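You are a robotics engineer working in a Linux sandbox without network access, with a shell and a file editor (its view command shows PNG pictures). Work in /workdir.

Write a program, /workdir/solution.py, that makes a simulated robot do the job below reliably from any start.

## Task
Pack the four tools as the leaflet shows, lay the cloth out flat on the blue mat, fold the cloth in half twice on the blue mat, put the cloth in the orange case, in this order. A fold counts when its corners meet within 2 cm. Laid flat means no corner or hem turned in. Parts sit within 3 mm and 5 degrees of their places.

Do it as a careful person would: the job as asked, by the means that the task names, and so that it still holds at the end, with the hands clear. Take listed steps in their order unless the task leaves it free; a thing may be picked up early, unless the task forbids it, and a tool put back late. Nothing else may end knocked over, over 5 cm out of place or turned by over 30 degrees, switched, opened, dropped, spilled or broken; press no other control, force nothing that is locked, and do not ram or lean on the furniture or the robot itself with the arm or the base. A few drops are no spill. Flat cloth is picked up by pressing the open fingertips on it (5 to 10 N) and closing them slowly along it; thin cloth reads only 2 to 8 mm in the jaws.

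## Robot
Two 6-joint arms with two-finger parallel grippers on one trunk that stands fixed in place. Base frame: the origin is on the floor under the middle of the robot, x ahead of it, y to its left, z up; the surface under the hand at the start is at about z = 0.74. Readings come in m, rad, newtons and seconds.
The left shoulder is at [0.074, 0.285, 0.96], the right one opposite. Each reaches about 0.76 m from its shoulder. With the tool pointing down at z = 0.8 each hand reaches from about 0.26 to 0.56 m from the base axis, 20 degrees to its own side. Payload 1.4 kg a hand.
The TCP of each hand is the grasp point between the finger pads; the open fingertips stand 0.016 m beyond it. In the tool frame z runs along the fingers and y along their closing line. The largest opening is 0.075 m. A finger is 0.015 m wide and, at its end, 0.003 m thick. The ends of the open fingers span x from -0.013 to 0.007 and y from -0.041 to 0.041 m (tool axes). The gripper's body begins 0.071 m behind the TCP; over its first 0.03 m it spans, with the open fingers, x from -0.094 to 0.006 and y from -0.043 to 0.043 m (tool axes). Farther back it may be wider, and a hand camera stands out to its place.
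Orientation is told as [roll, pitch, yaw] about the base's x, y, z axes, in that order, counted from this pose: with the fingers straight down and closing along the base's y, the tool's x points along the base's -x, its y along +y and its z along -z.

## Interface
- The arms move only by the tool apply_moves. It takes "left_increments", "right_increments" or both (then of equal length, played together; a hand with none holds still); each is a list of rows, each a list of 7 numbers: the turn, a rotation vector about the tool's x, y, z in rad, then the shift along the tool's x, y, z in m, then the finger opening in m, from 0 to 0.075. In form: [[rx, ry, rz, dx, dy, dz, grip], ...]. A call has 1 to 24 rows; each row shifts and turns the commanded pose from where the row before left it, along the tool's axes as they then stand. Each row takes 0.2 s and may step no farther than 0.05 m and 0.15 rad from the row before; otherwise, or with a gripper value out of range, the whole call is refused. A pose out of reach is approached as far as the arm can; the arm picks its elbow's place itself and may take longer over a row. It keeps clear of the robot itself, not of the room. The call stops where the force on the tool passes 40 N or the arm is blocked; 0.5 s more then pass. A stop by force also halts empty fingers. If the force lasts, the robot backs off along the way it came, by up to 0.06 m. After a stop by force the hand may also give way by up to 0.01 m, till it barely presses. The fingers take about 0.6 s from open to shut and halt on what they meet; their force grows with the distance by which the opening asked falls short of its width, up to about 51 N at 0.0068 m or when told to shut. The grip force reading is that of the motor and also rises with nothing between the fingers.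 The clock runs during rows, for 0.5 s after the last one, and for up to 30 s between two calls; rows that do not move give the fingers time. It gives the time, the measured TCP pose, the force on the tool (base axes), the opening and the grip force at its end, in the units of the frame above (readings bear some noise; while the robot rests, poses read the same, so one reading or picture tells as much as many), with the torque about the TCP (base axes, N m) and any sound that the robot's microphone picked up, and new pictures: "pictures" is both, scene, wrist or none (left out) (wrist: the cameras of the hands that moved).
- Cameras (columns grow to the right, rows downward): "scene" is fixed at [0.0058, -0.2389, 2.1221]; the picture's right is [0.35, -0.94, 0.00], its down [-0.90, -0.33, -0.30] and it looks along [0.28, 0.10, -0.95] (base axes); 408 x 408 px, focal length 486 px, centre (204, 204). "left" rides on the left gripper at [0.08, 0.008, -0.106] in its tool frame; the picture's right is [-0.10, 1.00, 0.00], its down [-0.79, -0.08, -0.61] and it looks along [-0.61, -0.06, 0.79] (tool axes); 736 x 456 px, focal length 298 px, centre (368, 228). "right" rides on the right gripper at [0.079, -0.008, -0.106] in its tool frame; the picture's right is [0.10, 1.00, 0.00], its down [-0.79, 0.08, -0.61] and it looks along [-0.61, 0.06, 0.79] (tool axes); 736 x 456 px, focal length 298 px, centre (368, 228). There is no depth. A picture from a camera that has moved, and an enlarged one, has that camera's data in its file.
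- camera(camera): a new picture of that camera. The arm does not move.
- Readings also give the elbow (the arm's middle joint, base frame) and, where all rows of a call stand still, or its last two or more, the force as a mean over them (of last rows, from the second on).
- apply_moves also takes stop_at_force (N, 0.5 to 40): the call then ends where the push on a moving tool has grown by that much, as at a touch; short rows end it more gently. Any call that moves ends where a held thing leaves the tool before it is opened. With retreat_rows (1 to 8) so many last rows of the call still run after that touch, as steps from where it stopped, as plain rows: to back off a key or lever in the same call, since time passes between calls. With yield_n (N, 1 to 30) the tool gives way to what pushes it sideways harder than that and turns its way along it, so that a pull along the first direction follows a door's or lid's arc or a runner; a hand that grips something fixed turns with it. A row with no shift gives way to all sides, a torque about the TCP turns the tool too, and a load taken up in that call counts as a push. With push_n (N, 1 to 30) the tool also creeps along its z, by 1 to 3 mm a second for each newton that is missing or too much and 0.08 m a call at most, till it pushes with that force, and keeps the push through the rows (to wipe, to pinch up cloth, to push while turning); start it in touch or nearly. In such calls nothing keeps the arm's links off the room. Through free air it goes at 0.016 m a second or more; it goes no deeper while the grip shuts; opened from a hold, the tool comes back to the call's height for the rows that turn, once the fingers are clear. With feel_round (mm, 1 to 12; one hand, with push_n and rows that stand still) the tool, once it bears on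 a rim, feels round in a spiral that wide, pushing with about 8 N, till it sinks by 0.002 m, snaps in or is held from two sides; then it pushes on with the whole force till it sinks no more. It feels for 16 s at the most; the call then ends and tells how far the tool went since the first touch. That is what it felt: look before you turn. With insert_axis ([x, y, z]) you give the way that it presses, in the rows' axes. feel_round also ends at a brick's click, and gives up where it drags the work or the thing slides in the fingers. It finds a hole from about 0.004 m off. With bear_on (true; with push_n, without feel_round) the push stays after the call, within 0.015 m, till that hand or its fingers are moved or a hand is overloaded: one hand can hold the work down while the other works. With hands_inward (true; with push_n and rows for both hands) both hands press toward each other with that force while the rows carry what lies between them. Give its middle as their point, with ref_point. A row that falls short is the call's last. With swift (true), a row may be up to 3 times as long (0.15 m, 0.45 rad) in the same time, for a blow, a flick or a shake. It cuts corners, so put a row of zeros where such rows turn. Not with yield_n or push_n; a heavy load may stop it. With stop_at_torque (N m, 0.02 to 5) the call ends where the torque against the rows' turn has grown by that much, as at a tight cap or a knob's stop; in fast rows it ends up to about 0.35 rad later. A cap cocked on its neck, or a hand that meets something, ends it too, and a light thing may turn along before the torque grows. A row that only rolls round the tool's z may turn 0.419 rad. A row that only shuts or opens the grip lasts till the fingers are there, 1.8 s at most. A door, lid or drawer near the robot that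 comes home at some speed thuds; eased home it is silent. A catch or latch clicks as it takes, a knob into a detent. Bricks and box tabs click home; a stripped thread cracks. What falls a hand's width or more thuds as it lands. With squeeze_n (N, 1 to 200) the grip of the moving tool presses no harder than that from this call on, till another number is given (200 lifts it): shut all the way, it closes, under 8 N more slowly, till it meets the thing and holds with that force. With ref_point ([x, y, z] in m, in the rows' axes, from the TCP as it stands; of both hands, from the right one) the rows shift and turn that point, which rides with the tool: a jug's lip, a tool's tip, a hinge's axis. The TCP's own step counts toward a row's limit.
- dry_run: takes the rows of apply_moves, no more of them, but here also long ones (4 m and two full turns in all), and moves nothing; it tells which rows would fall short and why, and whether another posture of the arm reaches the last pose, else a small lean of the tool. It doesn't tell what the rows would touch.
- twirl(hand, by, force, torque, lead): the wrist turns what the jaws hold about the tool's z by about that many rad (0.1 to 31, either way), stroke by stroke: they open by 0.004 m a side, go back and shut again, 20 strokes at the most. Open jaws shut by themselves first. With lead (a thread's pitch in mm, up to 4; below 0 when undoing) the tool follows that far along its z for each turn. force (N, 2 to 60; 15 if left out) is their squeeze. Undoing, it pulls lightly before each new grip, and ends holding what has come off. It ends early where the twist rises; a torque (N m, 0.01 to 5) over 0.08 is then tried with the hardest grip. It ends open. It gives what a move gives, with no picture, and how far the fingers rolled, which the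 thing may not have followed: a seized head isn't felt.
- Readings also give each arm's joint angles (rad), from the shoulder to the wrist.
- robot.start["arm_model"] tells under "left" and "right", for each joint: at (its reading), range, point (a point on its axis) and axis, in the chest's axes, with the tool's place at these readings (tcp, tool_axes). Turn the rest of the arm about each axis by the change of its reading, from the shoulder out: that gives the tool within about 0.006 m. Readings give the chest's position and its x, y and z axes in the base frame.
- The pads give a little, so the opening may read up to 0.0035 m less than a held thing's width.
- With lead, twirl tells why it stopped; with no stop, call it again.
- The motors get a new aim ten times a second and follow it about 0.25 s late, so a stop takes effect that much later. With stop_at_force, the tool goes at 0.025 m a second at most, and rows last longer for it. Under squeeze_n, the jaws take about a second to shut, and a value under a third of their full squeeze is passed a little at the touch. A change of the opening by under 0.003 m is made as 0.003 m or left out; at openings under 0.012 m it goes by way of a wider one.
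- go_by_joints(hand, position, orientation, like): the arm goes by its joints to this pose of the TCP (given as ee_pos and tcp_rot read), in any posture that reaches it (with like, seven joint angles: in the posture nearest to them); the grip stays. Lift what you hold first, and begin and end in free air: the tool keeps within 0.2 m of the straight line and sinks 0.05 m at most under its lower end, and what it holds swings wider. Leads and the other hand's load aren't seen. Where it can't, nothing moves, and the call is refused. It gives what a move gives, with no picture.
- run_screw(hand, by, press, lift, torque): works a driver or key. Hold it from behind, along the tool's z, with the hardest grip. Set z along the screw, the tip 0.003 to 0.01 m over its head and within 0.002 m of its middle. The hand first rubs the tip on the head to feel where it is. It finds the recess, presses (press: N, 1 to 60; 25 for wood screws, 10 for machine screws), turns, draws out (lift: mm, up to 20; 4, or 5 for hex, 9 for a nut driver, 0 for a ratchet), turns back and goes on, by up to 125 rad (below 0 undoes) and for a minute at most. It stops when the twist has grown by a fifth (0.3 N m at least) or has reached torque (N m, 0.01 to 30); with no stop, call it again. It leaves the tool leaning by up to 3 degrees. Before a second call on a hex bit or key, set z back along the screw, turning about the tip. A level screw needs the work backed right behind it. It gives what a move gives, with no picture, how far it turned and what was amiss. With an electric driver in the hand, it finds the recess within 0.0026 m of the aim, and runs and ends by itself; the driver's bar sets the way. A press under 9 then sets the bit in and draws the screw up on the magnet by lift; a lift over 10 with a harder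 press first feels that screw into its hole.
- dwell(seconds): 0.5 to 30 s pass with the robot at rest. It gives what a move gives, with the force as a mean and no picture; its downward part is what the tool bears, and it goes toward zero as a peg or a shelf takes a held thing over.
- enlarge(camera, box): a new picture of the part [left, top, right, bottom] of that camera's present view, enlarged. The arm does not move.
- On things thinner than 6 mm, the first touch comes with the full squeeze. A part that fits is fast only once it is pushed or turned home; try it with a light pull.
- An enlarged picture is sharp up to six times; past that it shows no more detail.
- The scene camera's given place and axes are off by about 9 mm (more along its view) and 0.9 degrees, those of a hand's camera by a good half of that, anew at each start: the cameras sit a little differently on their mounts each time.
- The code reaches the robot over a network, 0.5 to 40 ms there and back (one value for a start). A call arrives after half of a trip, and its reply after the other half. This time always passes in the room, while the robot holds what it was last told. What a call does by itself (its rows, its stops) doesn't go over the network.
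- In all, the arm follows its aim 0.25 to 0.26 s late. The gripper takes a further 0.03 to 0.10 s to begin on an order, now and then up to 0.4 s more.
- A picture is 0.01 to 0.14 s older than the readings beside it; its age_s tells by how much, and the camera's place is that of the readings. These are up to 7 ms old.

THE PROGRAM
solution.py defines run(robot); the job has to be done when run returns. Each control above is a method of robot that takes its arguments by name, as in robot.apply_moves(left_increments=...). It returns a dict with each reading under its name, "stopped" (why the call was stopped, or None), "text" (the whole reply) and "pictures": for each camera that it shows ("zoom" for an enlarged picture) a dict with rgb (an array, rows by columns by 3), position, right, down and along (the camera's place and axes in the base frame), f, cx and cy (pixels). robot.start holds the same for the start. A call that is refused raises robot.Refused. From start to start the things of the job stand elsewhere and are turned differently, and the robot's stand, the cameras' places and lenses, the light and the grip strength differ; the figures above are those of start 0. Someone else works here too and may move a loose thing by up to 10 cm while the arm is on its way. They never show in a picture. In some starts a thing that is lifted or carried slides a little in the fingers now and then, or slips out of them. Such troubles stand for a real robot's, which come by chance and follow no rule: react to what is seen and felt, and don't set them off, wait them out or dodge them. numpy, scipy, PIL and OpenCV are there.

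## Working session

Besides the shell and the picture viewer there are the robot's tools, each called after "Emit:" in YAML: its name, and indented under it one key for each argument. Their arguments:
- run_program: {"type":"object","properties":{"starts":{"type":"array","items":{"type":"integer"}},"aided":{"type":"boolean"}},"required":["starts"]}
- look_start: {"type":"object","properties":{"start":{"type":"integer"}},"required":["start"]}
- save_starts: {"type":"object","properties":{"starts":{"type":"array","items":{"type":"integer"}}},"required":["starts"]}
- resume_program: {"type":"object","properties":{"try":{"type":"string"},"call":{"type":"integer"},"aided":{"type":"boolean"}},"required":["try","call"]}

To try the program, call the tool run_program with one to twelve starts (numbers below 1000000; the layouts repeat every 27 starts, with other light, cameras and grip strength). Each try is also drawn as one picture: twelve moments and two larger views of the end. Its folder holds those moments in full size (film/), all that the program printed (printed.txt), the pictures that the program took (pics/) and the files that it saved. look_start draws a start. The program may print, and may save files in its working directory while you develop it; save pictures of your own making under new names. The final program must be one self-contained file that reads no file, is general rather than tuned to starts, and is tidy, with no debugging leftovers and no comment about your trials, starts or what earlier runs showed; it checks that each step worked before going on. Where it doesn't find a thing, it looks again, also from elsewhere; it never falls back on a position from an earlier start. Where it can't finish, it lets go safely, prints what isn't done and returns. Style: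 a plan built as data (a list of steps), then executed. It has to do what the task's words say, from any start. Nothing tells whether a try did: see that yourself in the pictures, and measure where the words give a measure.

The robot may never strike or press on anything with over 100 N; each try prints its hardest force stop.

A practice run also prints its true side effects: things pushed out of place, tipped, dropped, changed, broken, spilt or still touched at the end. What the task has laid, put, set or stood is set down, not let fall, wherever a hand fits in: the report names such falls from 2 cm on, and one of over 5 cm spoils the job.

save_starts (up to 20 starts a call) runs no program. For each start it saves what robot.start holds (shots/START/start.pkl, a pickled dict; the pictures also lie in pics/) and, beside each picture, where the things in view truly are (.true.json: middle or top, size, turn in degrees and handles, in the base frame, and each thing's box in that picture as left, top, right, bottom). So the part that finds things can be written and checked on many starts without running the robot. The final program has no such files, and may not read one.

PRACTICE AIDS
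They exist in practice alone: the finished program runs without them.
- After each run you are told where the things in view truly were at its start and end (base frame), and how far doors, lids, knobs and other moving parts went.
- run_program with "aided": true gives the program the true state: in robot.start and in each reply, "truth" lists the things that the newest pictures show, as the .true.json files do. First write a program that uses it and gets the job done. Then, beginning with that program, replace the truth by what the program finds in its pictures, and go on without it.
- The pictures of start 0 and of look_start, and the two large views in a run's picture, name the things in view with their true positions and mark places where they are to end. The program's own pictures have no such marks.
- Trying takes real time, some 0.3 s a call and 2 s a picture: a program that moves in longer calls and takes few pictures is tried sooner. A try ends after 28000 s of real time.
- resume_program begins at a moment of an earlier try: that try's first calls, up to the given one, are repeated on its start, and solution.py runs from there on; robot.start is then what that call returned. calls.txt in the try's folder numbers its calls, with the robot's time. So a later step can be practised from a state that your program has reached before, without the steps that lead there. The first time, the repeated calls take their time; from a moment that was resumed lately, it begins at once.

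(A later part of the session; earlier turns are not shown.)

```bash
cd /workdir/dev; cat src/55_packing.py src/52_bench.py src/80_plan.py
```

```text
# --------------------------------------------------------- packing the tools

APPROACH, CLEARANCE = 0.075, 0.009
CLOSE_UP = np.diag([0.006, 0.006, 0.002, 0.006, 0.006, 0.1])
# Ways to grip a tool: the fingers' tilt from its axis, and how far short of it the TCP stays.
TILTS, SHORTS = box(np.radians(np.arange(-60, 71, 5)), (0.0, 0.007, 0.013), (0,)).T[:2]


def crampedness(rig, tool, hand_poses, opening, rises):
    """How much the right hand lacks room at each of many poses, on the way there and at some rises above them."""
    arm, (p, R) = rig.arms["right"], hand_poses
    steps = np.array([p - back * R[..., 2] for back in (APPROACH, APPROACH / 2)] + [p + rise * UP for rise in rises])
    postures = arm.joints_for(steps, R)
    tips = box((-0.007, 0.007), (-opening / 2, opening / 2), (TIP,))
    low = np.minimum(carried(HAND_CORNERS, p, R)[..., 2].min(-1) - 0.008, carried(tips, p, R)[..., 2].min(-1))
    lack, possible = np.full(p.shape[:-1], 9.0), (joint_room(postures).min(0) > 0) & (low > TABLE_Z)
    if possible.any():
        lack[possible] = rig.lack({"right": postures[:, possible]}, opening, [tool.name], 0.018, 0.15).max(0)
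    return 3 * lack ** 2 + 14 * lack ** 4 + 0.1 * wrap(bearing(-R[..., 0]) - bearing(p - shoulder("right"))) ** 2


def plan_seating(rig, tool, grips, seat, width):
    """For each grip, a pose of the hand in the tool's frame: the best axes for the tool at its seat, and their cost."""
    axes = seat[1] @ rot_z(np.arange(0, 2 * np.pi, np.pi / 12 if tool.round else np.pi))
    costs = crampedness(rig, tool, chained((seat[0], axes[:, None]), grips), width + 0.014, (0.0, 0.04))
    return axes[costs.argmin(0)], costs.min(0)


def plan_grip(rig, tool, pose, seat):
    """A grip that has room both at a pose of the tool and at a seat: its cost, the grip, and the width held."""
    choices = []
    for heading in np.arange(0, 2 * np.pi, np.pi / 12 if tool.round else np.pi / 2):
        width, axes = tool.widths[int(abs(np.cos(heading)) > 0.5)], aim(heading, TILTS)
        grips = tool.height * UP - SHORTS[:, None] * axes[..., 2], axes
        if not (tool.round and choices):
            seating = plan_seating(rig, tool, grips, seat, width)[1]
        costs = (crampedness(rig, tool, chained(pose, grips), min(width + 2 * CLEARANCE, OPEN), (0.0, 0.045))
                 + seating + 0.5 * TILTS ** 2 + 120 * SHORTS + 10 * width + 20 * abs(pose[1][2] @ axes[0, :, 1]))
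        choices.append((costs.min(), tuple(part[costs.argmin()] for part in grips), width))
    return min(choices, key=lambda choice: choice[0])


def stands_on_mat(rig, tool):
    """Poses on the mat at which a tool can be set down for a while."""
    return [standing(rig.mat[:2] + spot, yaw, MAT_Z) for spot in ((0.0, -0.09), (0.1, -0.09), (0.06, 0.03)) for yaw in tool.yaws]


def plan_move(rig, tool, aside=False):
    """The cost of moving a tool, a grip, its width, and a stand on the mat unless it goes straight into its pocket."""
    pose, pocket = rig.poses[tool.name], chained(rig.poses[CASE.name], tool.pocket)
    plans = [(*plan_grip(rig, tool, pose, pocket), None)] if is_upright(pose) and not aside else []
    for stand in stands_on_mat(rig, tool) if not plans or plans[0][0] > 2.2 else ():
        cost, grip, width = plan_grip(rig, tool, pose, stand)
        if cost < min([plan[0] for plan in plans], default=np.inf):
            plans.append((cost + 0.5 * plan_grip(rig, tool, stand, pocket)[0] + 0.2, grip, width, stand))
    return min(plans, key=lambda plan: plan[0])


def next_move(rig, tool):
    """The tool to move, which may be one that stands in the wanted one's way, with its grip, width and stand."""
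    cost, *plan = plan_move(rig, tool)
    move = tool, *plan
    for other in TOOLS[TOOLS.index(tool) + 1:]:
        if cost > 3.0 and norm(rig.poses[other.name][0] - rig.poses[tool.name][0]) < 0.22:
            cleared = copy.copy(rig)
            cleared.blocks = {name: blocks for name, blocks in rig.blocks.items() if name != other.name}
            eased = plan_move(cleared, tool)[0]
            if eased < cost - 0.8:
                effort, *plan = plan_move(rig, other, aside=True)
                if effort < cost - 0.8:
                    cost, move = max(eased, effort), (other, *plan)
    DBG.log("grip", move[0].name, round(cost, 2), np.round(np.degrees(attitude(rig.poses[move[0].name][1] @ move[1][1])[:2])), move[2], move[3] is not None, round(norm(move[1][0] - move[0].height * UP), 3))  #dbg
    if cost > 24:
        raise Trouble("there is no room to grip the %s" % tool.name)
    return move


class Hold:
    """The right hand's hold on a tool: the width held, and the tool's pose in the hand's frame."""

    def __init__(self, rig, tool, width, pose):
        self.rig, self.arm, self.tool, self.width = rig, rig.arms["right"], tool, width
        self.note(pose)

    def note(self, pose):
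        self.rig.poses[self.tool.name], self.inside = pose, chained(inverted(self.arm.pose), pose)
        self.arm.load = carried(self.tool.points, *self.inside)

    @property
    def pose(self):
        return chained(self.arm.pose, self.inside)

    def feel(self):
        self.note(self.pose)
        if not self.arm.holding:
            raise Trouble("the %s slipped out of the fingers" % self.tool.name)

    def check(self):
        """Make sure that the tool is still held, and see whether it has slid down between the fingers."""
        self.feel()
        views, (p, R) = [view_of(self.rig, self.rig.look("right", learn=False), self.tool)], self.pose
        slides = np.arange(0, 0.04, 0.002)
        scores = [self.tool.match(views, (p - slide * UP, R))[0] for slide in slides]
        DBG.log("held", round(scores[0], 2), round(max(scores), 2), slides[np.argmax(scores)], self.arm.opening, DBG.off(self.tool.name, self.pose), DBG.rel(self.tool.name))  #dbg
        if max(scores) > scores[0] + 0.1:
            self.note((p - slides[np.argmax(scores)] * UP, R))
        DBG.shape(views[0], self.tool, self.pose)  #dbg

    def hand_for(self, pose, height):
        """The hand's pose that has the tool at some height over a pose."""
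        return chained((pose[0] + height * UP, pose[1]), inverted(self.inside))

    def bring(self, seats, height):
        """Carry the tool to some height over the one of some seats at which the hand has most room. Gives its pose there."""
        grip = [part[None] for part in inverted(self.inside)]
        plans = [(seat[0], *plan_seating(self.rig, self.tool, grip, seat, self.width)) for seat in seats]
        p, (R,), _ = min(plans, key=lambda plan: plan[2][0])
        self.rig.travel({"right": (*self.hand_for((p, R), height), None)}, rest=1)
        self.check()
        return p, R

    def release(self, floor):
        """Lower the tool till it stands on a floor, open the hand and draw it back along its fingers."""
        for count in range(3):
            height = self.pose[0][2] - floor
            self.rig.nudge("right", -(max(height, 0) + 0.004) * UP, rows=4 + int(abs(height) / 0.03))
            DBG.log("sunk", round(self.pose[0][2] - floor, 4), DBG.rel(self.tool.name))  #dbg
            if self.pose[0][2] - floor < 0.0025 or (count and self.pose[0][2] - floor > height - 0.002):
                break
        note_tool(self.rig, self.tool, standing(self.pose[0], bearing(self.pose[1][:, 0])))
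        self.arm.load = None
        self.rig.set_grip("right", min(self.width + 0.014, OPEN), rest=1)
        self.rig.nudge("right", -APPROACH * self.arm.reading[1][:, 2], rows=5)


def close_in(rig, tool, grip, width):
    """Bring the open fingers around a tool by sight and shut them. Gives the pose at which the tool was seen."""
    arm = rig.arms["right"]
    for back in (APPROACH / 2, 0.0):
        views = [view_of(rig, rig.look("right", learn=False), tool)]
        pose = tool.fit(views, rig.poses[tool.name], CLOSE_UP)
        DBG.log("seen", np.round(tool.match(views, pose), 2), DBG.off(tool.name, pose))  #dbg
        DBG.shape(views[0], tool, pose)  #dbg
        if tool.match(views, pose)[0] < 0.5 or norm(pose[0] - rig.poses[tool.name][0]) > 0.015:
            raise Trouble("the %s has been moved" % tool.name)
        note_tool(rig, tool, pose)
        p, R = chained(pose, grip)
        rig.nudge("right", p - back * R[:, 2] - arm.pose[0], rows=3)
        if norm(p - back * R[:, 2] - arm.pose[0]) > 0.016:
            raise Trouble("the hand is held up on its way to the %s" % tool.name)
        rig.settle({"right": (p - back * R[:, 2], R)}, 0.002, 3)
    rig.set_grip("right", 0.0, rest=1)
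    DBG.log("gripped", arm.opening, np.round((arm.pose[0] - p) * 1000, 1))  #dbg
    if not -0.005 < arm.opening - width < 0.004:
        raise Trouble("the %s is not between the fingers" % tool.name)
    return pose


def take_tool(rig, tool, grip, width):
    """Grip a tool and lift it."""
    arm, opening = rig.arms["right"], min(width + 2 * CLEARANCE, OPEN)
    p, R = chained(rig.poses[tool.name], grip)
    start = p - APPROACH * R[:, 2]
    rig.travel({"right": (start, R, opening)}, rest=1)
    try:
        pose = close_in(rig, tool, grip, width)
    except Trouble:
        rig.set_grip("right", opening, rest=1)
        rig.go("right", start, R, step=0.02)
        raise
    R = pose[1] @ grip[1]
    middle, turn = pose[0] + tool.height * pose[1][:, 2], exp_rot(np.cross(R[:, 1], arm.pose[1][:, 1]))
    middle += R[:, 1] * ((arm.pose[0] - middle) @ R[:, 1])
    hold = Hold(rig, tool, width, (middle - tool.height * turn @ pose[1][:, 2], turn @ pose[1]))
    del rig.blocks[tool.name]
    rig.nudge("right", 0.05 * UP, rows=3)
    return hold


def stand_tool(rig, hold, stands):
    """Set a held tool down on the mat."""
    stand = hold.bring(stands, 0.04)
    rig.go("right", *hold.hand_for(stand, 0.016), step=0.015)
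    rig.settle({"right": hold.hand_for(stand, 0.008)}, 0.002, 3)
    hold.feel()
    hold.release(MAT_Z)


def set_aside(rig, hold):
    """After a mishap, stand a tool that is still held on the mat, or else right below the hand."""
    try:
        hold.feel()
        stand_tool(rig, hold, stands_on_mat(rig, hold.tool))
    except Trouble:
        hold.feel()
        hold.release(MAT_Z)


def seat_tool(rig, hold):
    """Bring a held tool over its pocket and lower it to the case's floor; if it lands on the foam, try beside that."""
    depth = FOAM_Z - FLOOR_Z
    seat = hold.bring([chained(rig.poses[CASE.name], hold.tool.pocket)], depth + 0.03)
    for miss in 0.0035 * np.array([[0, 0, 0], [-1, 0, 0], [1, 0, 0], [0, 1, 0], [0, -1, 0]]):
        p, R = hold.hand_for(seat, depth + 0.005)
        rig.settle({"right": (p + miss, R)}, 0.0007, 7)
        DBG.log("over", DBG.off(hold.tool.name, hold.pose), DBG.rel(hold.tool.name)); rig.look("right", learn=False)  #dbg
        for push in (0.016, 0.008):
            hold.feel()
            rig.nudge("right", -push * UP, rows=4)
            DBG.log("dipped", round(hold.pose[0][2] - seat[0][2], 4), DBG.rel(hold.tool.name))  #dbg
            if hold.pose[0][2] - seat[0][2] < depth - 0.0055:
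                return hold.release(seat[0][2])
        rig.nudge("right", 0.03 * UP, rows=3)
        hold.check()
    raise Trouble("the %s does not go into its pocket" % hold.tool.name)


def is_packed(rig, tool, views):
    """Whether some view shows a tool down in its pocket."""
    seat = chained(rig.poses[CASE.name], tool.pocket)
    for view in views:
        view = view_of(rig, view, tool, FOAM_Z, seat)
        p, R = pose = tool.fit([view], seat, np.diag([0.0015, 0.0015, 0.004, 0.02, 0.02, 0.02]))
        DBG.log("packed", np.round(tool.match([view], pose), 2), np.round((p - seat[0]) * 1000, 1), np.round(np.degrees(log_rot(R @ seat[1].T)), 1), DBG.rel(tool.name))  #dbg
        DBG.shape(view, tool, pose)  #dbg
        if tool.match([view], pose)[0] > 0.6 and norm(p - seat[0]) < 0.01 and norm(log_rot(R @ seat[1].T)) < 0.1:
            rig.packed.add(tool.name)
            note_tool(rig, tool, seat)
            return True
    return False


def move_tool(rig, wanted):
    """Take a tool to its pocket, by way of the mat if it needs another grip. After a mishap, set it down there."""
    for _ in range(5):
        tool, grip, width, stand = next_move(rig, wanted)
        hold = take_tool(rig, tool, grip, width)
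        try:
            hold.check()
            if stand is None:
                return seat_tool(rig, hold)
            stand_tool(rig, hold, [stand])
        except Trouble as trouble:
            DBG.log("TROUBLE", trouble, where(trouble)); print("T", trouble)  #dbg
            set_aside(rig, hold)
            raise


def pack_tool(rig, tool):
    """Set a tool into its pocket; whenever that fails, look afresh at the case and the tools."""
    for attempt in range(6):
        try:
            if attempt:
                if is_packed(rig, tool, find_case(rig)):
                    return
                find_tools(rig)
            move_tool(rig, tool)
            if is_packed(rig, tool, [rig.look("right", learn=False)]):
                return
        except Trouble as trouble:
            DBG.log("TROUBLE", trouble, where(trouble)); print("T", trouble)  #dbg
            rig.arms["right"].load = None
    raise Trouble("the %s could not be packed" % tool.name)


# ------------------------------------------------------ getting to know the bench

# Places (x, y to the hand's side, z) and attitudes (heading, tilt, spin) from which the mat shows an arm's errors.
CALIBRATION = [(0.41, 0.04, 0.90, 0.27, 0.50, -0.08), (0.35, 0.15, 0.90, 1.16, 0.52, 0.67), (0.36, 0.34, 0.89, -0.09, -0.21, 0.60),
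               (0.30, 0.19, 0.95, 1.44, -0.10, 0.42), (0.50, 0.26, 0.95, 0.73, 0.24, 0.95), (0.39, 0.30, 0.90, 1.43, 0.63, -0.62)]


def anchor(rig):
    """Shift the frame, which hangs on the mat's rough pose, so that the shoulders lie where the robot has them."""
    left, right = (arm.model[BASE_SHIFT] for arm in rig.arms.values())
    shift, yaw = -at(left + right, 0.0) / 2, (left - right)[0] / norm(shoulder("left") - shoulder("right"))
    middle = (shoulder("left") + shoulder("right")) / 2
    move = middle + shift - rot_z(yaw) @ middle, rot_z(yaw)
    rig.mat = np.r_[chained(move, standing(rig.mat, 0.0))[0][:2], rig.mat[2] + yaw]
    for arm in rig.arms.values():
        arm.sightings = [(q, travel, *chained(move, (p, R)), *evidence) for q, travel, p, R, *evidence in arm.sightings]
        arm.refit()
    DBG.log("anchor", np.round(shift, 3), round(yaw, 3), np.round(rig.mat, 4))  #dbg


def fence(rig):
    """Keep the arms out of the walls and of the parts of the table that have not been looked at."""
    def block(middle, half, top, **options):
        return Block((*place(rig.mat, middle), rig.mat[2]), half, top, **options)

    rig.blocks = {"walls": [block((0, -1.112), (1.5, 0.5), 3.0), block((0.99, 0), (0.5, 1.5), 3.0)],
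                  "far left": [block((0, 0.62), (0.12, 0.1), 0.77), block((0, 0.9), (0.2, 0.16), 0.86)],
                  "holder": [block((0.16, -0.305), (0.022, 0.034), 0.758)],
                  LEAFLET.name: [block((0.32, 0), (0.1, 0.33), LEAFLET_TOP, lean=0.55)],
                  "unseen": [block((0.2, -0.45), (0.25, 0.24), 0.85)]}


def calibrate(rig):
    """Find the mat, and learn from views of it where the hands and their cameras truly are."""
    views = [View(picture) for picture in rig.robot.start["pictures"].values()]
    for hand in (*SIDE, None):
        rig.mat = find_mat(views)
        if rig.mat is not None:
            break
        if hand is None:
            raise Trouble("the mat is nowhere to be seen")
        rig.park(hand)
        views += [rig.look(hand), View(rig.call("camera", camera="scene")["pictures"]["scene"])]
    fence(rig)
    x, y, _ = rig.mat
    for hand in SIDE:
        rig.look(hand)
    for hand, side in SIDE.items():
        rig.park(OTHER[hand])
        for ahead, aside, z, heading, tilt, spin in CALIBRATION:
            p = [ahead + 0.5 * (x - 0.41), 0.8 * y + side * aside, z]
            rig.travel({hand: (p, aim(-side * heading, tilt, 0, -side * spin), None)}, rest=1)
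            rig.look(hand)
        if len(rig.arms[hand].sightings) < 4:
            raise Trouble("the %s hand's camera does not see the mat well" % hand)
    anchor(rig)
    fence(rig)


def view_of(rig, view, shape, level=0.0, pose=None):
    """A view without what the known tools in front of a thing hide of it."""
    away = norm((pose or rig.poses[shape.name])[0][:2] - view.p[:2])
    front = [tool for tool in TOOLS if tool.name in rig.poses and tool is not shape
             and norm(rig.poses[tool.name][0][:2] - view.p[:2]) < away]
    return view.behind([carried(solid, *rig.poses[tool.name]) for tool in front for solid in tool.solids], level)


def search(rig, shapes, areas, least=2):
    """Look at parts of the table (middle, half size, height) till all the shapes are found. Gives poses and views."""
    views, poses, spots = [], {}, np.zeros((0, 2))
    rig.set_grip("right", 0.0)
    for middle, half, height in areas:
        sights = at(middle, TABLE_Z) + box(*[np.linspace(-h, h, 4) for h in half], (0, height))
        views.append(rig.survey("right", sights[sights[:, 0] > 0.19], (0.3, 0.55), upright=0.5, lowest=0.92,
                                away_from=[view.p for view in views[-3:]]))
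        grid = middle + box(*[np.arange(-h - 0.08, h + 0.08, 0.005) for h in half], (0,))[:, :2]
        spots = np.unique(np.vstack([spots, np.round(grid / 0.005) * 0.005]), axis=0)
        if len(views) >= least:
            poses.update({shape.name: shape.find(views, spots) for shape in shapes if poses.get(shape.name) is None})
            if all(pose is not None for pose in poses.values()):
                return poses, views
    raise Trouble("not to be seen: " + ", ".join(name for name, pose in poses.items() if pose is None))


def note_tool(rig, tool, pose):
    rig.poses[tool.name], rig.blocks[tool.name] = pose, tool.blocks(pose)


def note_case(rig, pose):
    rig.poses[CASE.name] = pose
    where = (*pose[0][:2], bearing(pose[1][:, 0]))
    rig.blocks[CASE.name] = [Block((*place(where, middle), where[2]), half, top) for middle, half, top in CASE_WALLS]
    for tool in TOOLS:
        if tool.name in rig.packed:
            note_tool(rig, tool, chained(pose, tool.pocket))


def find_leaflet(rig):
    p, R = search(rig, [LEAFLET], 5 * [(rig.mat[:2] + [0.33, 0.0], (0.09, 0.2), 0.15)])[0][LEAFLET.name]
    rig.blocks[LEAFLET.name] = [Block((*p[:2], bearing(R[:, 0])), LEAFLET_HALF, LEAFLET_TOP, radius=0.006, lean=LEAFLET_LEAN)]


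def find_case(rig):
    poses, views = search(rig, [CASE], 5 * [(rig.mat[:2] + [-0.04, -0.34], (0.15, 0.13), 0.04)])
    note_case(rig, poses[CASE.name])
    return views


def find_tools(rig):
    """Find the tools that are not yet packed, looking also where the next one was last, and on the mat."""
    tools = [tool for tool in TOOLS if tool.name not in rig.packed]
    bench, mat = (rig.mat[:2] + [0.16, -0.36], (0.28, 0.27), 0.08), (rig.mat[:2] + [0.05, -0.05], (0.2, 0.2), 0.08)
    last = [(rig.poses[tools[0].name][0][:2], (0.12, 0.12), 0.08)] * 2 if tools[0].name in rig.poses else []
    poses, views = search(rig, tools, last + 5 * [bench] + 2 * [mat], len(last) + 3)
    rig.poses.update(poses)
    for tool in tools:
        clear, (p, R) = [view_of(rig, view, tool) for view in views], poses[tool.name]
        fits = ([tool.fit(clear, standing(p, yaw), STANDING, 4.0) for yaw in tool.yaws] if is_upright((p, R))
                else [tool.fit(clear, (p, R), LYING, 4.0)])
        note_tool(rig, tool, max(fits, key=lambda pose: tool.match(clear, pose).sum()))
        DBG.log("refit", tool.name, np.round(tool.match(clear, rig.poses[tool.name]), 2), DBG.off(tool.name, rig.poses[tool.name]))  #dbg
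    rig.blocks.pop("unseen", None)




# ------------------------------------------------------------------ the plan

# If a step fails, the work goes on from so many steps back; it ends once that step has used up its tries.
Step = collections.namedtuple("Step", "name action back tries")
PLAN = [Step("get to know the mat and the arms", calibrate, 0, 3),
        Step("find the leaflet", find_leaflet, 0, 3),
        Step("find the case", find_case, 0, 3),
        Step("find the tools", find_tools, 0, 3),
        *[Step("pack the " + tool.name, functools.partial(pack_tool, tool=tool), 0, 2) for tool in TOOLS],
        Step("lay the cloth out flat", spread_cloth, 0, 3),
        Step("fold the cloth once", fold_once, 1, 8),
        Step("fold the cloth again", fold_again, 2, 6),
        Step("put the cloth in the case", stow_cloth, 3, 4),
        Step("check the cloth in the case", check_case, 4, 3),
        Step("check the tools in the case", check_tools, 0, 2)]


def let_go(rig):
    """Set down what the hands hold of the cloth; if they cannot get to the mat, open them where they are."""
    try:
        put_cloth_down(rig)
    except Trouble:
        for hand, arm in rig.arms.items():
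            rig.set_grip(hand, max(arm.grip, WIDE), rest=1)


def run(robot):
    rig, index, failures = Rig(robot), 0, collections.Counter()
    rig, index = DBG.begin(rig, robot)  #dbg
    while index < len(PLAN):
        step = PLAN[index]
        try:
            step.action(rig)
            index += 1
        except Exception as trouble:
            DBG.log("TROUBLE", repr(trouble), where(trouble)); DBG.cloth("failed")  #dbg
            print("Could not %s: %s." % (step.name, trouble))
            let_go(rig)
            failures[step.name] += 1
            if failures[step.name] == step.tries:
                print("Not done: %s." % "; ".join(step.name for step in PLAN[index:]))
                return
            index -= step.back
    print("All done.")
```

```bash
cd /workdir/dev; cat src/50_things.py src/05_dbg.py; cat x0.py e24.py lim.py
```

```text
# -------------------------------------------------- the tools and their case

FLOOR_Z, FOAM_Z, RIM_Z = 0.744, 0.772, 0.776
STANDING = np.diag([0.02, 0.02, 0.0005, 0.001, 0.001, 0.5])
LYING = np.diag([0.02, 0.02, 0.002, 0.03, 0.03, 0.5])


def disc(radius):
    return radius * along(np.linspace(0, 2 * np.pi, 24, endpoint=False))


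def prism(ring, low, high, taper=1.0):
    return np.vstack([at(ring, low), at(taper * ring, high)])


def rounded(solid, radius):
    return (solid[:, None] + radius * unit(box(*[(-1, 0, 1)] * 3))).reshape(-1, 3)


def standing(spot, yaw, z=TABLE_Z):
    return at(spot, z), rot_z(yaw)


def is_upright(pose):
    return pose[1][2, 2] > 0.9


def chained(first, second):
    """The pose that second, given in the frame of the pose first, has in the frame that first is given in."""
    return first[0] + turned(first[1], second[0]), first[1] @ second[1]


def inverted(pose):
    R = pose[1].swapaxes(-1, -2)
    return -turned(R, pose[0]), R


def beyond_hull(pixels, corners):
    """How far pixels lie outside the convex hull of some corners."""
    hull = corners[cv2.convexHull(corners.astype(np.float32), returnPoints=False)[:, 0]]
    normals = -left_of(unit(np.roll(hull, -1, 0) - hull))
    return (pixels @ normals.T - (hull * normals).sum(1)).max(1)


class Shape:
    """A thing that is known by its colour.

    Each of its layers, from the bottom up, tells whether it has that colour, and shows where all its solids show.
    It stands at about one of its yaws, or lies in about one of its rests.
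    """

    def __init__(self, name, colour, shade, layers, yaws, marks=None):
        self.name, self.colour, self.shade, self.layers, self.yaws = name, colour, np.array(shade, float), layers, yaws
        self.painted = [solids[0] for coloured, *solids in layers if coloured]
        self.marks, self.rests = self.painted if marks is None else marks, []

    def beyond(self, view, pixels, pose):
        """How far pixels lie outside the coloured part."""
        distance = np.full(len(pixels), 1e3)
        for coloured, *solids in self.layers:
            solids = [np.maximum(carried(solid, *pose), [-9, -9, view.level]) for solid in solids]
            gap = np.max([beyond_hull(pixels, view.pixels(solid)) for solid in solids], 0)
            distance = np.minimum(distance, gap) if coloured else np.maximum(distance, -gap)
        return distance

    def border(self, view):
        """The pixels at which the colour ends."""
        points, normals = outline(view.mask(self.colour) & ~view.blocked, 2, holes=True)
        offsets = np.arange(-3, 3.1, 0.5)
        line = points[:, None] + offsets[:, None] * normals[:, None]
        shift, _ = steepest(view.sample(view.rgb, line) @ self.shade, offsets)
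        return (points + shift[:, None] * normals)[view.free(line).all(1)]

    def fit(self, views, pose, spread, reach=8.0):
        """The pose near a given one that fits the views best; the columns of spread are likely twists from it."""
        def moved(shares):
            twist = spread @ shares
            return pose[0] + twist[:3], exp_rot(twist[3:]) @ pose[1]

        def misfit(shares):
            return np.concatenate([self.beyond(view, border, moved(shares)) for view, border in zip(views, borders)])

        borders = [self.border(view) for view in views]
        borders = [border[np.abs(self.beyond(view, border, pose)) < 2.5 * reach] for view, border in zip(views, borders)]
        shares, prior = np.zeros(spread.shape[1]), np.eye(spread.shape[1])
        for scale in np.r_[np.geomspace(reach, 0.8, 8), 0.8, 0.8]:
            errors = misfit(shares)
            slopes = np.array([misfit(shares + 0.02 * way) - errors for way in prior]).T / 0.02
            weights = 1 / (1 + (errors / scale) ** 2) ** 2 / (2 * scale) ** 2
            shares -= np.linalg.solve(slopes.T @ (slopes * weights[:, None]) + prior, slopes.T @ (weights * errors) + shares)
        return moved(shares)

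    def match(self, views, pose):
        """How well the colour covers what it should in each view and nothing near it, from zero to one."""
        scores = []
        for view in views:
            corners = view.pixels(carried(np.vstack(self.painted), *pose))
            low, high = np.clip([corners.min(0) - 4, corners.max(0) + 4], 0, view.size)
            pixels = box(*np.linspace(low, high, 90).T, (0,))[:, :2]
            distance, seen = self.beyond(view, pixels, pose), view.sample(view.mask(self.colour), pixels) > 0.5
            near = view.free(pixels) & (distance < 8) & (np.abs(distance) > 0.7)
            scores.append((near & seen & (distance < 0)).sum() / max((near & (seen | (distance < 0))).sum(), 60))
        return np.array(scores)

    def locate(self, views, spots, stance, spread):
        """The best pose like a stance near one of many spots, and how well it matches from the best side to the worst."""
        def colour_at(points, spots):
            points = carried(points, *stance) + at(spots, TABLE_Z)[:, None]
            return np.mean([view.sample(view.mask(self.colour), view.pixels(points)) for view in views], 0)

        middles = np.concatenate([np.tile(mark.mean(0), (len(mark[::1 + len(mark) // 12]), 1)) for mark in self.marks])
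        offsets = np.concatenate([mark[::1 + len(mark) // 12] for mark in self.marks]) - middles
        near, size = spots[colour_at(np.unique(middles, axis=0), spots).max(1) > 0.3 / len(views)], norm(offsets).max()
        if not len(near):
            return None, np.zeros(len(views))
        votes = (colour_at(middles + 0.55 * offsets, near) - colour_at(middles + 1.4 * offsets + 0.008 * unit(offsets), near)).mean(1)
        best = (votes > votes.max() - 0.05) & (norm(near - near[votes.argmax()]) < 0.08)
        pose = chained(standing(near[best].mean(0), 0.0), stance)
        for reach in size * np.array([400, 130, 30]):
            slid = [(pose[0] + shift * at(pose[1][:, 0], 0.0), pose[1]) for shift in np.linspace(-1, 1, 5) * reach / 700]
            pose = self.fit(views, max(slid, key=lambda pose: self.match(views, pose).sum()), spread, 4 + reach)
        return pose, np.sort(self.match(views, pose))[::-1]

    def find(self, views, spots):
        """The thing's pose near one of many spots, or None if it is not seen well from two sides."""
        found = [self.locate(views, spots, standing((0, 0), yaw, 0.0), STANDING) for yaw in self.yaws]
        if max(scores[1] for _, scores in found) < 0.75:
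            found += [(pose, 0.85 * scores) for pose, scores in (self.locate(views, spots, rest, LYING) for rest in self.rests)]
        pose, scores = max(found, key=lambda candidate: candidate[1].sum())
        DBG.log("find", self.name, pose and (np.round(scores, 2), round(pose[1][2, 2], 1), DBG.off(self.name, pose)))  #dbg
        return pose if scores[0] > 0.65 and scores[1] > 0.55 else None


class Tool(Shape):
    """A tool whose foot is its frame's origin and whose longer side lies along x.

    Its body is made of rounded boxes (half length, half breadth, radius, top); it is gripped at a height where it
    has the given length and breadth. The pocket is its place in the case.
    """

    def __init__(self, name, colour, shade, layers, body, height, widths, pocket):
        self.round = widths[0] == widths[1]
        super().__init__(name, colour, shade, layers, [0.0] if self.round else np.radians([0, 45, 90, 135]))
        self.body, self.height, self.widths = body, height, widths
        self.pocket = standing(pocket, 0.0, FLOOR_Z - TABLE_Z)
        self.solids = [prism(disc(r) if r else rectangle((x, y)), 0.0, top) for x, y, r, top in body]
        self.points = np.vstack([LATTICE @ box((-x - r, x + r), (-y - r, y + r), (0, top)) for x, y, r, top in body])
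        for roll, yaw in itertools.product([np.pi / 2, 0.0][:2 - self.round], np.arange(8) * np.pi / 4):
            R = rot_z(yaw) @ rot_y(np.pi / 2) @ rot_z(roll)
            self.rests.append((-(self.points @ R[2]).min() * UP - height * R[:, 2], R))

    def blocks(self, pose):
        p, R = pose
        if is_upright(pose):
            return [Block((*p[:2], bearing(R[:, 0])), (x, y), p[2] + top, radius=r) for x, y, r, top in self.body]
        points = carried(self.points, *pose)
        half = np.ptp(points @ rot_z(bearing(R[:, 2])), axis=0)[:2] / 2
        return [Block((*points.mean(0)[:2], bearing(R[:, 2])), half, points[:, 2].max())]


TOOLS = [
    Tool("screen spray", is_navy, (0, -1.5, 1),
         [(True, prism(disc(0.0173), 0.0295, 0.0675)), (False, prism(disc(0.0172), 0.0675, 0.082, 0.55)),
          (True, prism(disc(0.0094), 0.082, 0.1055))],
         [(0, 0, 0.0175, 0.08), (0, 0, 0.0095, 0.106)], 0.056, (0.034, 0.034), (0.1397, 0.0777)),
    Tool("module puller", is_red, (1, -1, 0),
         [(True, prism(rectangle((0.0085, 0.0058)), 0.0144, 0.047)),
          (True, rounded(prism(rectangle((0.0257, 0.0053)), 0.051, 0.060), 0.004))],
         [(0.025, 0.016, 0, 0.014), (0.03, 0.0095, 0, 0.064)], 0.056, (0.060, 0.018), (0.1397, 0.0194)),
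    Tool("dusting brush", is_green, (-1, 1, 0),
         [(True, prism(rectangle((0.020, 0.006)), 0.0, 0.0575)), (False, prism(rectangle((0.0205, 0.0065)), 0.0575, 0.09))],
         [(0.0205, 0.0065, 0, 0.09)], 0.058, (0.041, 0.013), (0.1397, -0.0338)),
    Tool("pocket torch", is_purple, (0, -1, 1),
         [(True, prism(disc(0.010), 0.030, 0.080)), (False, prism(disc(0.0058), 0.080, 0.084))],
         [(0, 0, 0.013, 0.084)], 0.062, (0.020, 0.020), (0.1397, -0.0795)),
]

# The case's origin lies under the middle of its free floor; its foam insert lies toward +x.
CASE = Shape("service case", is_orange, (1, 0, -1),
             [(True, box((-0.106, 0.180), (-0.106, 0.106), (0.0, 0.036))),
              (False, box((0.102, 0.176), (-0.102, 0.102), (0.004, 0.032)), box((-0.102, 0.176), (-0.102, 0.102), (0.036,)))],
             np.radians([-20, 0, 20]), [prism(disc(0.12), 0.004, 0.004)])
CASE_WALLS = (((0.037, 0.104), (0.143, 0.002), RIM_Z), ((0.037, -0.104), (0.143, 0.002), RIM_Z),
              ((-0.104, 0), (0.002, 0.106), RIM_Z), ((0.178, 0), (0.002, 0.106), RIM_Z), ((0.139, 0), (0.037, 0.102), FOAM_Z))

# The leaflet is known by the orange drawings on its leaning face.
LEAFLET_HALF, LEAFLET_TOP, LEAFLET_LEAN = (0.0965, 0.21), 1.005, 0.61
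LEAFLET = Shape("case leaflet", is_orange, (1, 0, -1), [
    (True, np.array([[rise * np.sin(LEAFLET_LEAN) - LEAFLET_HALF[0], y, rise * np.cos(LEAFLET_LEAN)] for y, rise in drawing]))
    for drawing in (((-0.163, 0.020), (-0.090, 0.020), (-0.092, 0.093), (-0.166, 0.093)),
                    ((0.092, 0.053), (0.047, 0.096), (-0.040, 0.083), (0.023, 0.025)),
                    ((0.210, 0.195), (0.190, 0.218), (0.125, 0.212), (0.166, 0.175)))], np.radians([-10, 0, 10]))


np.set_printoptions(legacy='1.25',suppress=True,linewidth=200)
import pickle as _pickle, time as _time, json as _json
def _freeze(o):
    if isinstance(o,dict): return {k:_freeze(v) for k,v in o.items()}
    if type(o) in(list,tuple): return type(o)(_freeze(v) for v in o)
    if globals().get(type(o).__name__) is type(o) and hasattr(o,'__dict__'): return {'__cls__':type(o).__name__,**_freeze(vars(o))}
    return o
def _thaw(o):
    if isinstance(o,dict):
        d={k:_thaw(v) for k,v in o.items()}
        if '__cls__' in d:
            c=globals()[d.pop('__cls__')];x=c.__new__(c);vars(x).update(d);return x
        return d
    if type(o) in(list,tuple): return type(o)(_thaw(v) for v in o)
    return o
class _Proxy:
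    def __init__(s,r): s._r=r; s.start=r.start; s.Refused=r.Refused
    def __getattr__(s,n):
        f=getattr(s._r,n)
        def g(**k):
            t=_time.time(); r=f(**k); DBG.n+=1; DBG.real+=_time.time()-t
            if r.get('truth'):
                for x in r['truth']: DBG.truth[x['name']]=x
            if 'time_s' in r: DBG.t=r['time_s']
            odd=[f'{a}: {r[a]}' for a in r if 'out of reach' in a or 'sound' in a or 'heard' in a]
            if r.get('stopped'): odd.append('STOP '+r['stopped'])
            if odd and n!='dry_run': DBG.log('!!',*odd)
            return r
        return g
class _Dbg:
    f=None;n=0;t=0;real=0;truth={};k=0;t0=_time.time()
    def start(s,rig):
        s.rig=rig; s.raw=rig.robot; s.scene=getattr(s,'scene',None) or rig.robot.start['pictures']['scene']; rig.robot=_Proxy(rig.robot); s.f=open('dbg.txt','w')
        for x in rig.robot.start.get('truth') or []: s.truth[x['name']]=x
    def log(s,*a):
        print(f'[{s.n} {s.t:.0f}s {_time.time()-s.t0:.0f}r]',*a,file=s.f,flush=True)
    def view(s,hand,v,pic):
        a=s.rig.arms.get(hand)
        d=dict(hand=hand,n=s.n,p=v.p,R=v.R,f=v.f,centre=v.centre,gain=v.gain,mat=s.rig.mat,truth=dict(s.truth))
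        if a: d.update(pose=a.pose,lens=a.lens(),opening=a.opening,q=a.q,model=a.model,poses={h:(b.pose,b.opening) for h,b in s.rig.arms.items()})
        _pickle.dump(d,open(f'v{s.n:04d}.pkl','wb')); v.n=s.n
    def off(s,name,pose):
        t=s.truth.get(name)
        if not t or 'blue mat' not in s.truth: return ''
        p,R=pose;c=np.array([0.037,0,0.018]) if name=='service case' else np.array([0,0,t['size'][2]/2]);m=s.rig.mat;q=p+R@c
        q=place((0,0,-m[2]),q-[m[0],m[1],0])+[*s.truth['blue mat']['top'][:2],0];yaw=np.degrees(bearing(R[:,0])-m[2])-t['yaw']-90*(name!='dusting brush')
        return f"off {np.round((q-t['centre'])*1000,1)} {wrap(yaw,180)*(name[-5:] not in 'spray torch'):.1f}"
    def shape(s,v,shape,pose):
        g=np.indices(v.size//2).reshape(2,-1).T*2.0;m=(shape.beyond(v,g,pose)<0).reshape(v.size//2).T;im=np.clip(v.rgb*1.5,0,255)[::2,::2].copy();im[m&~grown(m,-1)]=255;im[v.blocked[::2,::2]]*=0.5
        s.image(shape.name[-4:],im)
    def rel(s,name):
        t=s.truth.get(name);c=s.truth.get('service case')
        return f"true {np.round((np.array(t['centre'])-c['centre']+[0.037,0,0.014-t['size'][2]/2])*1000).astype(int)} yaw {t['yaw']} tilt {t['tilt']}" if t and c else ''
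    def cloth(s,tag):
        c=s.truth.get('cloth')
        if c: s.log('cloth',tag,(np.array(c['own_corners'])*1000).round().astype(int).tolist(),c['lies_open'],c['top_z'])
    def image(s,name,im):
        cv2.imwrite(f'd{s.n:04d}_{name}.jpg',np.clip(im,0,255).astype(np.uint8)[...,::-1] if im.ndim==3 else np.clip(im,0,255).astype(np.uint8),[cv2.IMWRITE_JPEG_QUALITY,90])
    def begin(s,rig,robot): return rig,0
    def dump(s,name,obj): _pickle.dump(_freeze(obj),open(f'{name}{s.n:04d}.pkl','wb'))
    def checkpoint(s,**extra):
        s.rig.robot.dwell(seconds=0.5)
        st=dict(arms={h:vars(a) for h,a in s.rig.arms.items()},rig={k:v for k,v in vars(s.rig).items() if k not in('robot','arms','reply','sheet')},n=s.n,t=s.t,extra=extra,truth=s.truth,scene=dict(position=s.scene['position']))
        _pickle.dump(_freeze(st),open(f'state{s.n:04d}.pkl','wb')); s.log('checkpoint',s.n,*extra)
    def resume(s,robot,path):
        st=_thaw(_pickle.load(open(path,'rb')));rig=Rig.__new__(Rig);vars(rig).update(st['rig']);rig.robot=robot;rig.jammed=False;rig.arms={}
        for h,d in st['arms'].items(): rig.arms[h]=Arm.__new__(Arm);rig.arms[h].adrift=False;vars(rig.arms[h]).update(d)
        rig.blocks={k:b if type(b) is list else [b] for k,b in rig.blocks.items()};rig.sheet=None;rig.bumped=False;vars(rig).setdefault('poses',{});rig.packed=set(vars(rig).get('packed',[]));[vars(a).setdefault('load',None) for a in rig.arms.values()]
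        s.truth=st['truth'];s.n=st['n'];s.scene=st['scene'];s.start(rig)
        return rig,st['extra']
DBG=_Dbg()

def _guard(f):
    def run(robot):
        try: f(robot)
        except BaseException as e:
            import traceback;DBG.log(traceback.format_exc());print('EXC',repr(e)[:100],[x.lineno for x in traceback.extract_tb(e.__traceback__)])
    return run
def where(e):
    import traceback;return [f'{x.name}:{x.lineno}' for x in traceback.extract_tb(e.__traceback__)][1:]
import glob as _glob
def cached(rig,robot):
    for f in sorted(_glob.glob('/workdir/runs/*/calib*.pkl'))[::-1]+_glob.glob('/workdir/runs/011_start*/state0028.pkl'):
        st=_thaw(_pickle.load(open(f,'rb')))
        if np.allclose(st['scene']['position'],robot.start['pictures']['scene']['position']):
            for h,a in rig.arms.items():
                for k in('model','spread','sightings'): setattr(a,k,st['arms'][h][k])
            rig.mat=st['rig']['mat'];DBG.truth.update({**st['truth'],**DBG.truth});return True
def find_state(robot):
    best=None
    for f in sorted(_glob.glob('/workdir/runs/*/state*.pkl'))[::-1][:600]:
        st=_pickle.load(open(f,'rb'))
        d=sum(norm(st['arms'][h]['reading'][0]-robot.start[h+'_ee_pos']) for h in SIDE)+abs(st.get('t',robot.start['time_s'])-robot.start['time_s'])*0.002
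        if d<0.003 and (best is None or d<best[0]): best=d,f
    print(best[1][-32:]);return DBG.resume(robot,best[1])
def resync(rig):
    for h,a in rig.arms.items():
        p,R=a.reading;r=rig.robot.go_by_joints(hand=h,position=[float(x) for x in p],orientation=[float(x) for x in Rotation.from_matrix(R@DOWN).as_euler('xyz')]);a.command=(p,R);a.read(r)
def blocks(rig):
    _blocks(rig);rig.blocks={k:b if type(b) is list else [b] for k,b in rig.blocks.items()}
def _blocks(rig):
    rig.blocks.pop('case',None);T=DBG.truth;l=T['case leaflet'];rig.blocks['leaflet']=Block([*l['centre'][:2],np.radians(l['yaw']+90)],(0.0965,0.21),1.005,lean=0.4)
    c=np.array(T['service case']['centre'][:2])
    for k,(d,h) in enumerate((((0,.104),(.143,.002)),((0,-.104),(.143,.002)),((-.141,0),(.002,.106)),((.104,0),(.039,.106)))): rig.blocks['case%d'%k]=Block([*(c+d),0],h,0.776)
    rig.blocks['packed']=Block([c[0]+0.102,c[1],0],(0.026,0.095),0.85)
    rig.blocks['tray']=Block([rig.mat[0]+0.02,rig.mat[1]+0.585,0],(0.085,0.065),0.77)
    rig.blocks.pop('tools',None)
    for n,r,t in(('screen spray',0.018,0.847),('module puller',0.03,0.805),('dusting brush',0.021,0.83),('pocket torch',0.014,0.825)):
        if n in T: rig.blocks[n]=Block([*T[n]['centre'][:2],0],(0,0),t,radius=r)
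VIEWS=[[0.41, 0.04, 0.9, 0.27, 0.5, -0.08],[0.35, 0.15, 0.9, 1.16, 0.52, 0.67],[0.36, 0.34, 0.89, -0.09, -0.21, 0.6],[0.3, 0.19, 0.95, 1.44, -0.1, 0.42],[0.5, 0.26, 0.95, 0.73, 0.24, 0.95],[0.39, 0.3, 0.9, 1.43, 0.63, -0.62]]
def park0(rig,h): rig.park(h)
def calibrate0(rig,robot,hands=('right','left')):
    rig.mat=m=find_mat([View(robot.start['pictures'][c]) for c in('scene','left','right')])
    if DBG.truth: rig.mat=m=np.r_[DBG.truth['blue mat']['top'][:2],0]
    for h in SIDE: rig.look(h)
    park0(rig,'left')
    for h in hands:
        s=SIDE[h]
        for c in VIEWS:
            rig.travel({h:([c[0]+0.5*(m[0]-0.41),m[1]*0.8+s*c[1],c[2]],aim(-s*c[3],c[4],0,-s*c[5]),None)},rest=1)
            rig.look(h)
        if h!=hands[-1]: park0(rig,h)
    DBG.dump('calib',dict(arms={h:vars(a) for h,a in rig.arms.items()},rig=dict(mat=rig.mat),truth=DBG.truth,scene=dict(position=DBG.scene['position'])))
def truth_things(rig):
    T=DBG.truth;fence(rig);rig.blocks.pop('unseen');d=rig.mat[:2]-T['blue mat']['top'][:2]
    if 'case leaflet' in T:
        l=T['case leaflet'];rig.blocks[LEAFLET.name]=[Block((*(l['centre'][:2]+d),np.radians(l['yaw']+90)),LEAFLET_HALF,LEAFLET_TOP,radius=0.006,lean=LEAFLET_LEAN)]
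    rig.packed={t.name for t in TOOLS};note_case(rig,standing(rig.mat[:2]+[-0.072,-0.335],0))
    for t in TOOLS:
        if t.name in T: rig.blocks['loose '+t.name]=t.blocks(standing(T[t.name]['centre'][:2]+d,np.radians(T[t.name]['yaw']+90*(t.name!='dusting brush'))))
def _begin(rig,robot):
    if type(robot).__name__!='Mock' and cached(rig,robot): fence(rig);rig.park('left')
    else: calibrate(rig);DBG.dump('calib',dict(arms={h:vars(a) for h,a in rig.arms.items()},rig=dict(mat=rig.mat),truth=DBG.truth,scene=dict(position=DBG.scene['position'])))
    truth_things(rig)
    return rig,8
DBG.begin=_begin
import sys as _sys
class _Time(BaseException): pass
_w0=watch_mat
def watch_mat(rig):
    if DBG.t>LIMIT and _sys._getframe(1).f_code.co_name=='spread_cloth': raise _Time('time')
    return _w0(rig)
LIMIT=850
```

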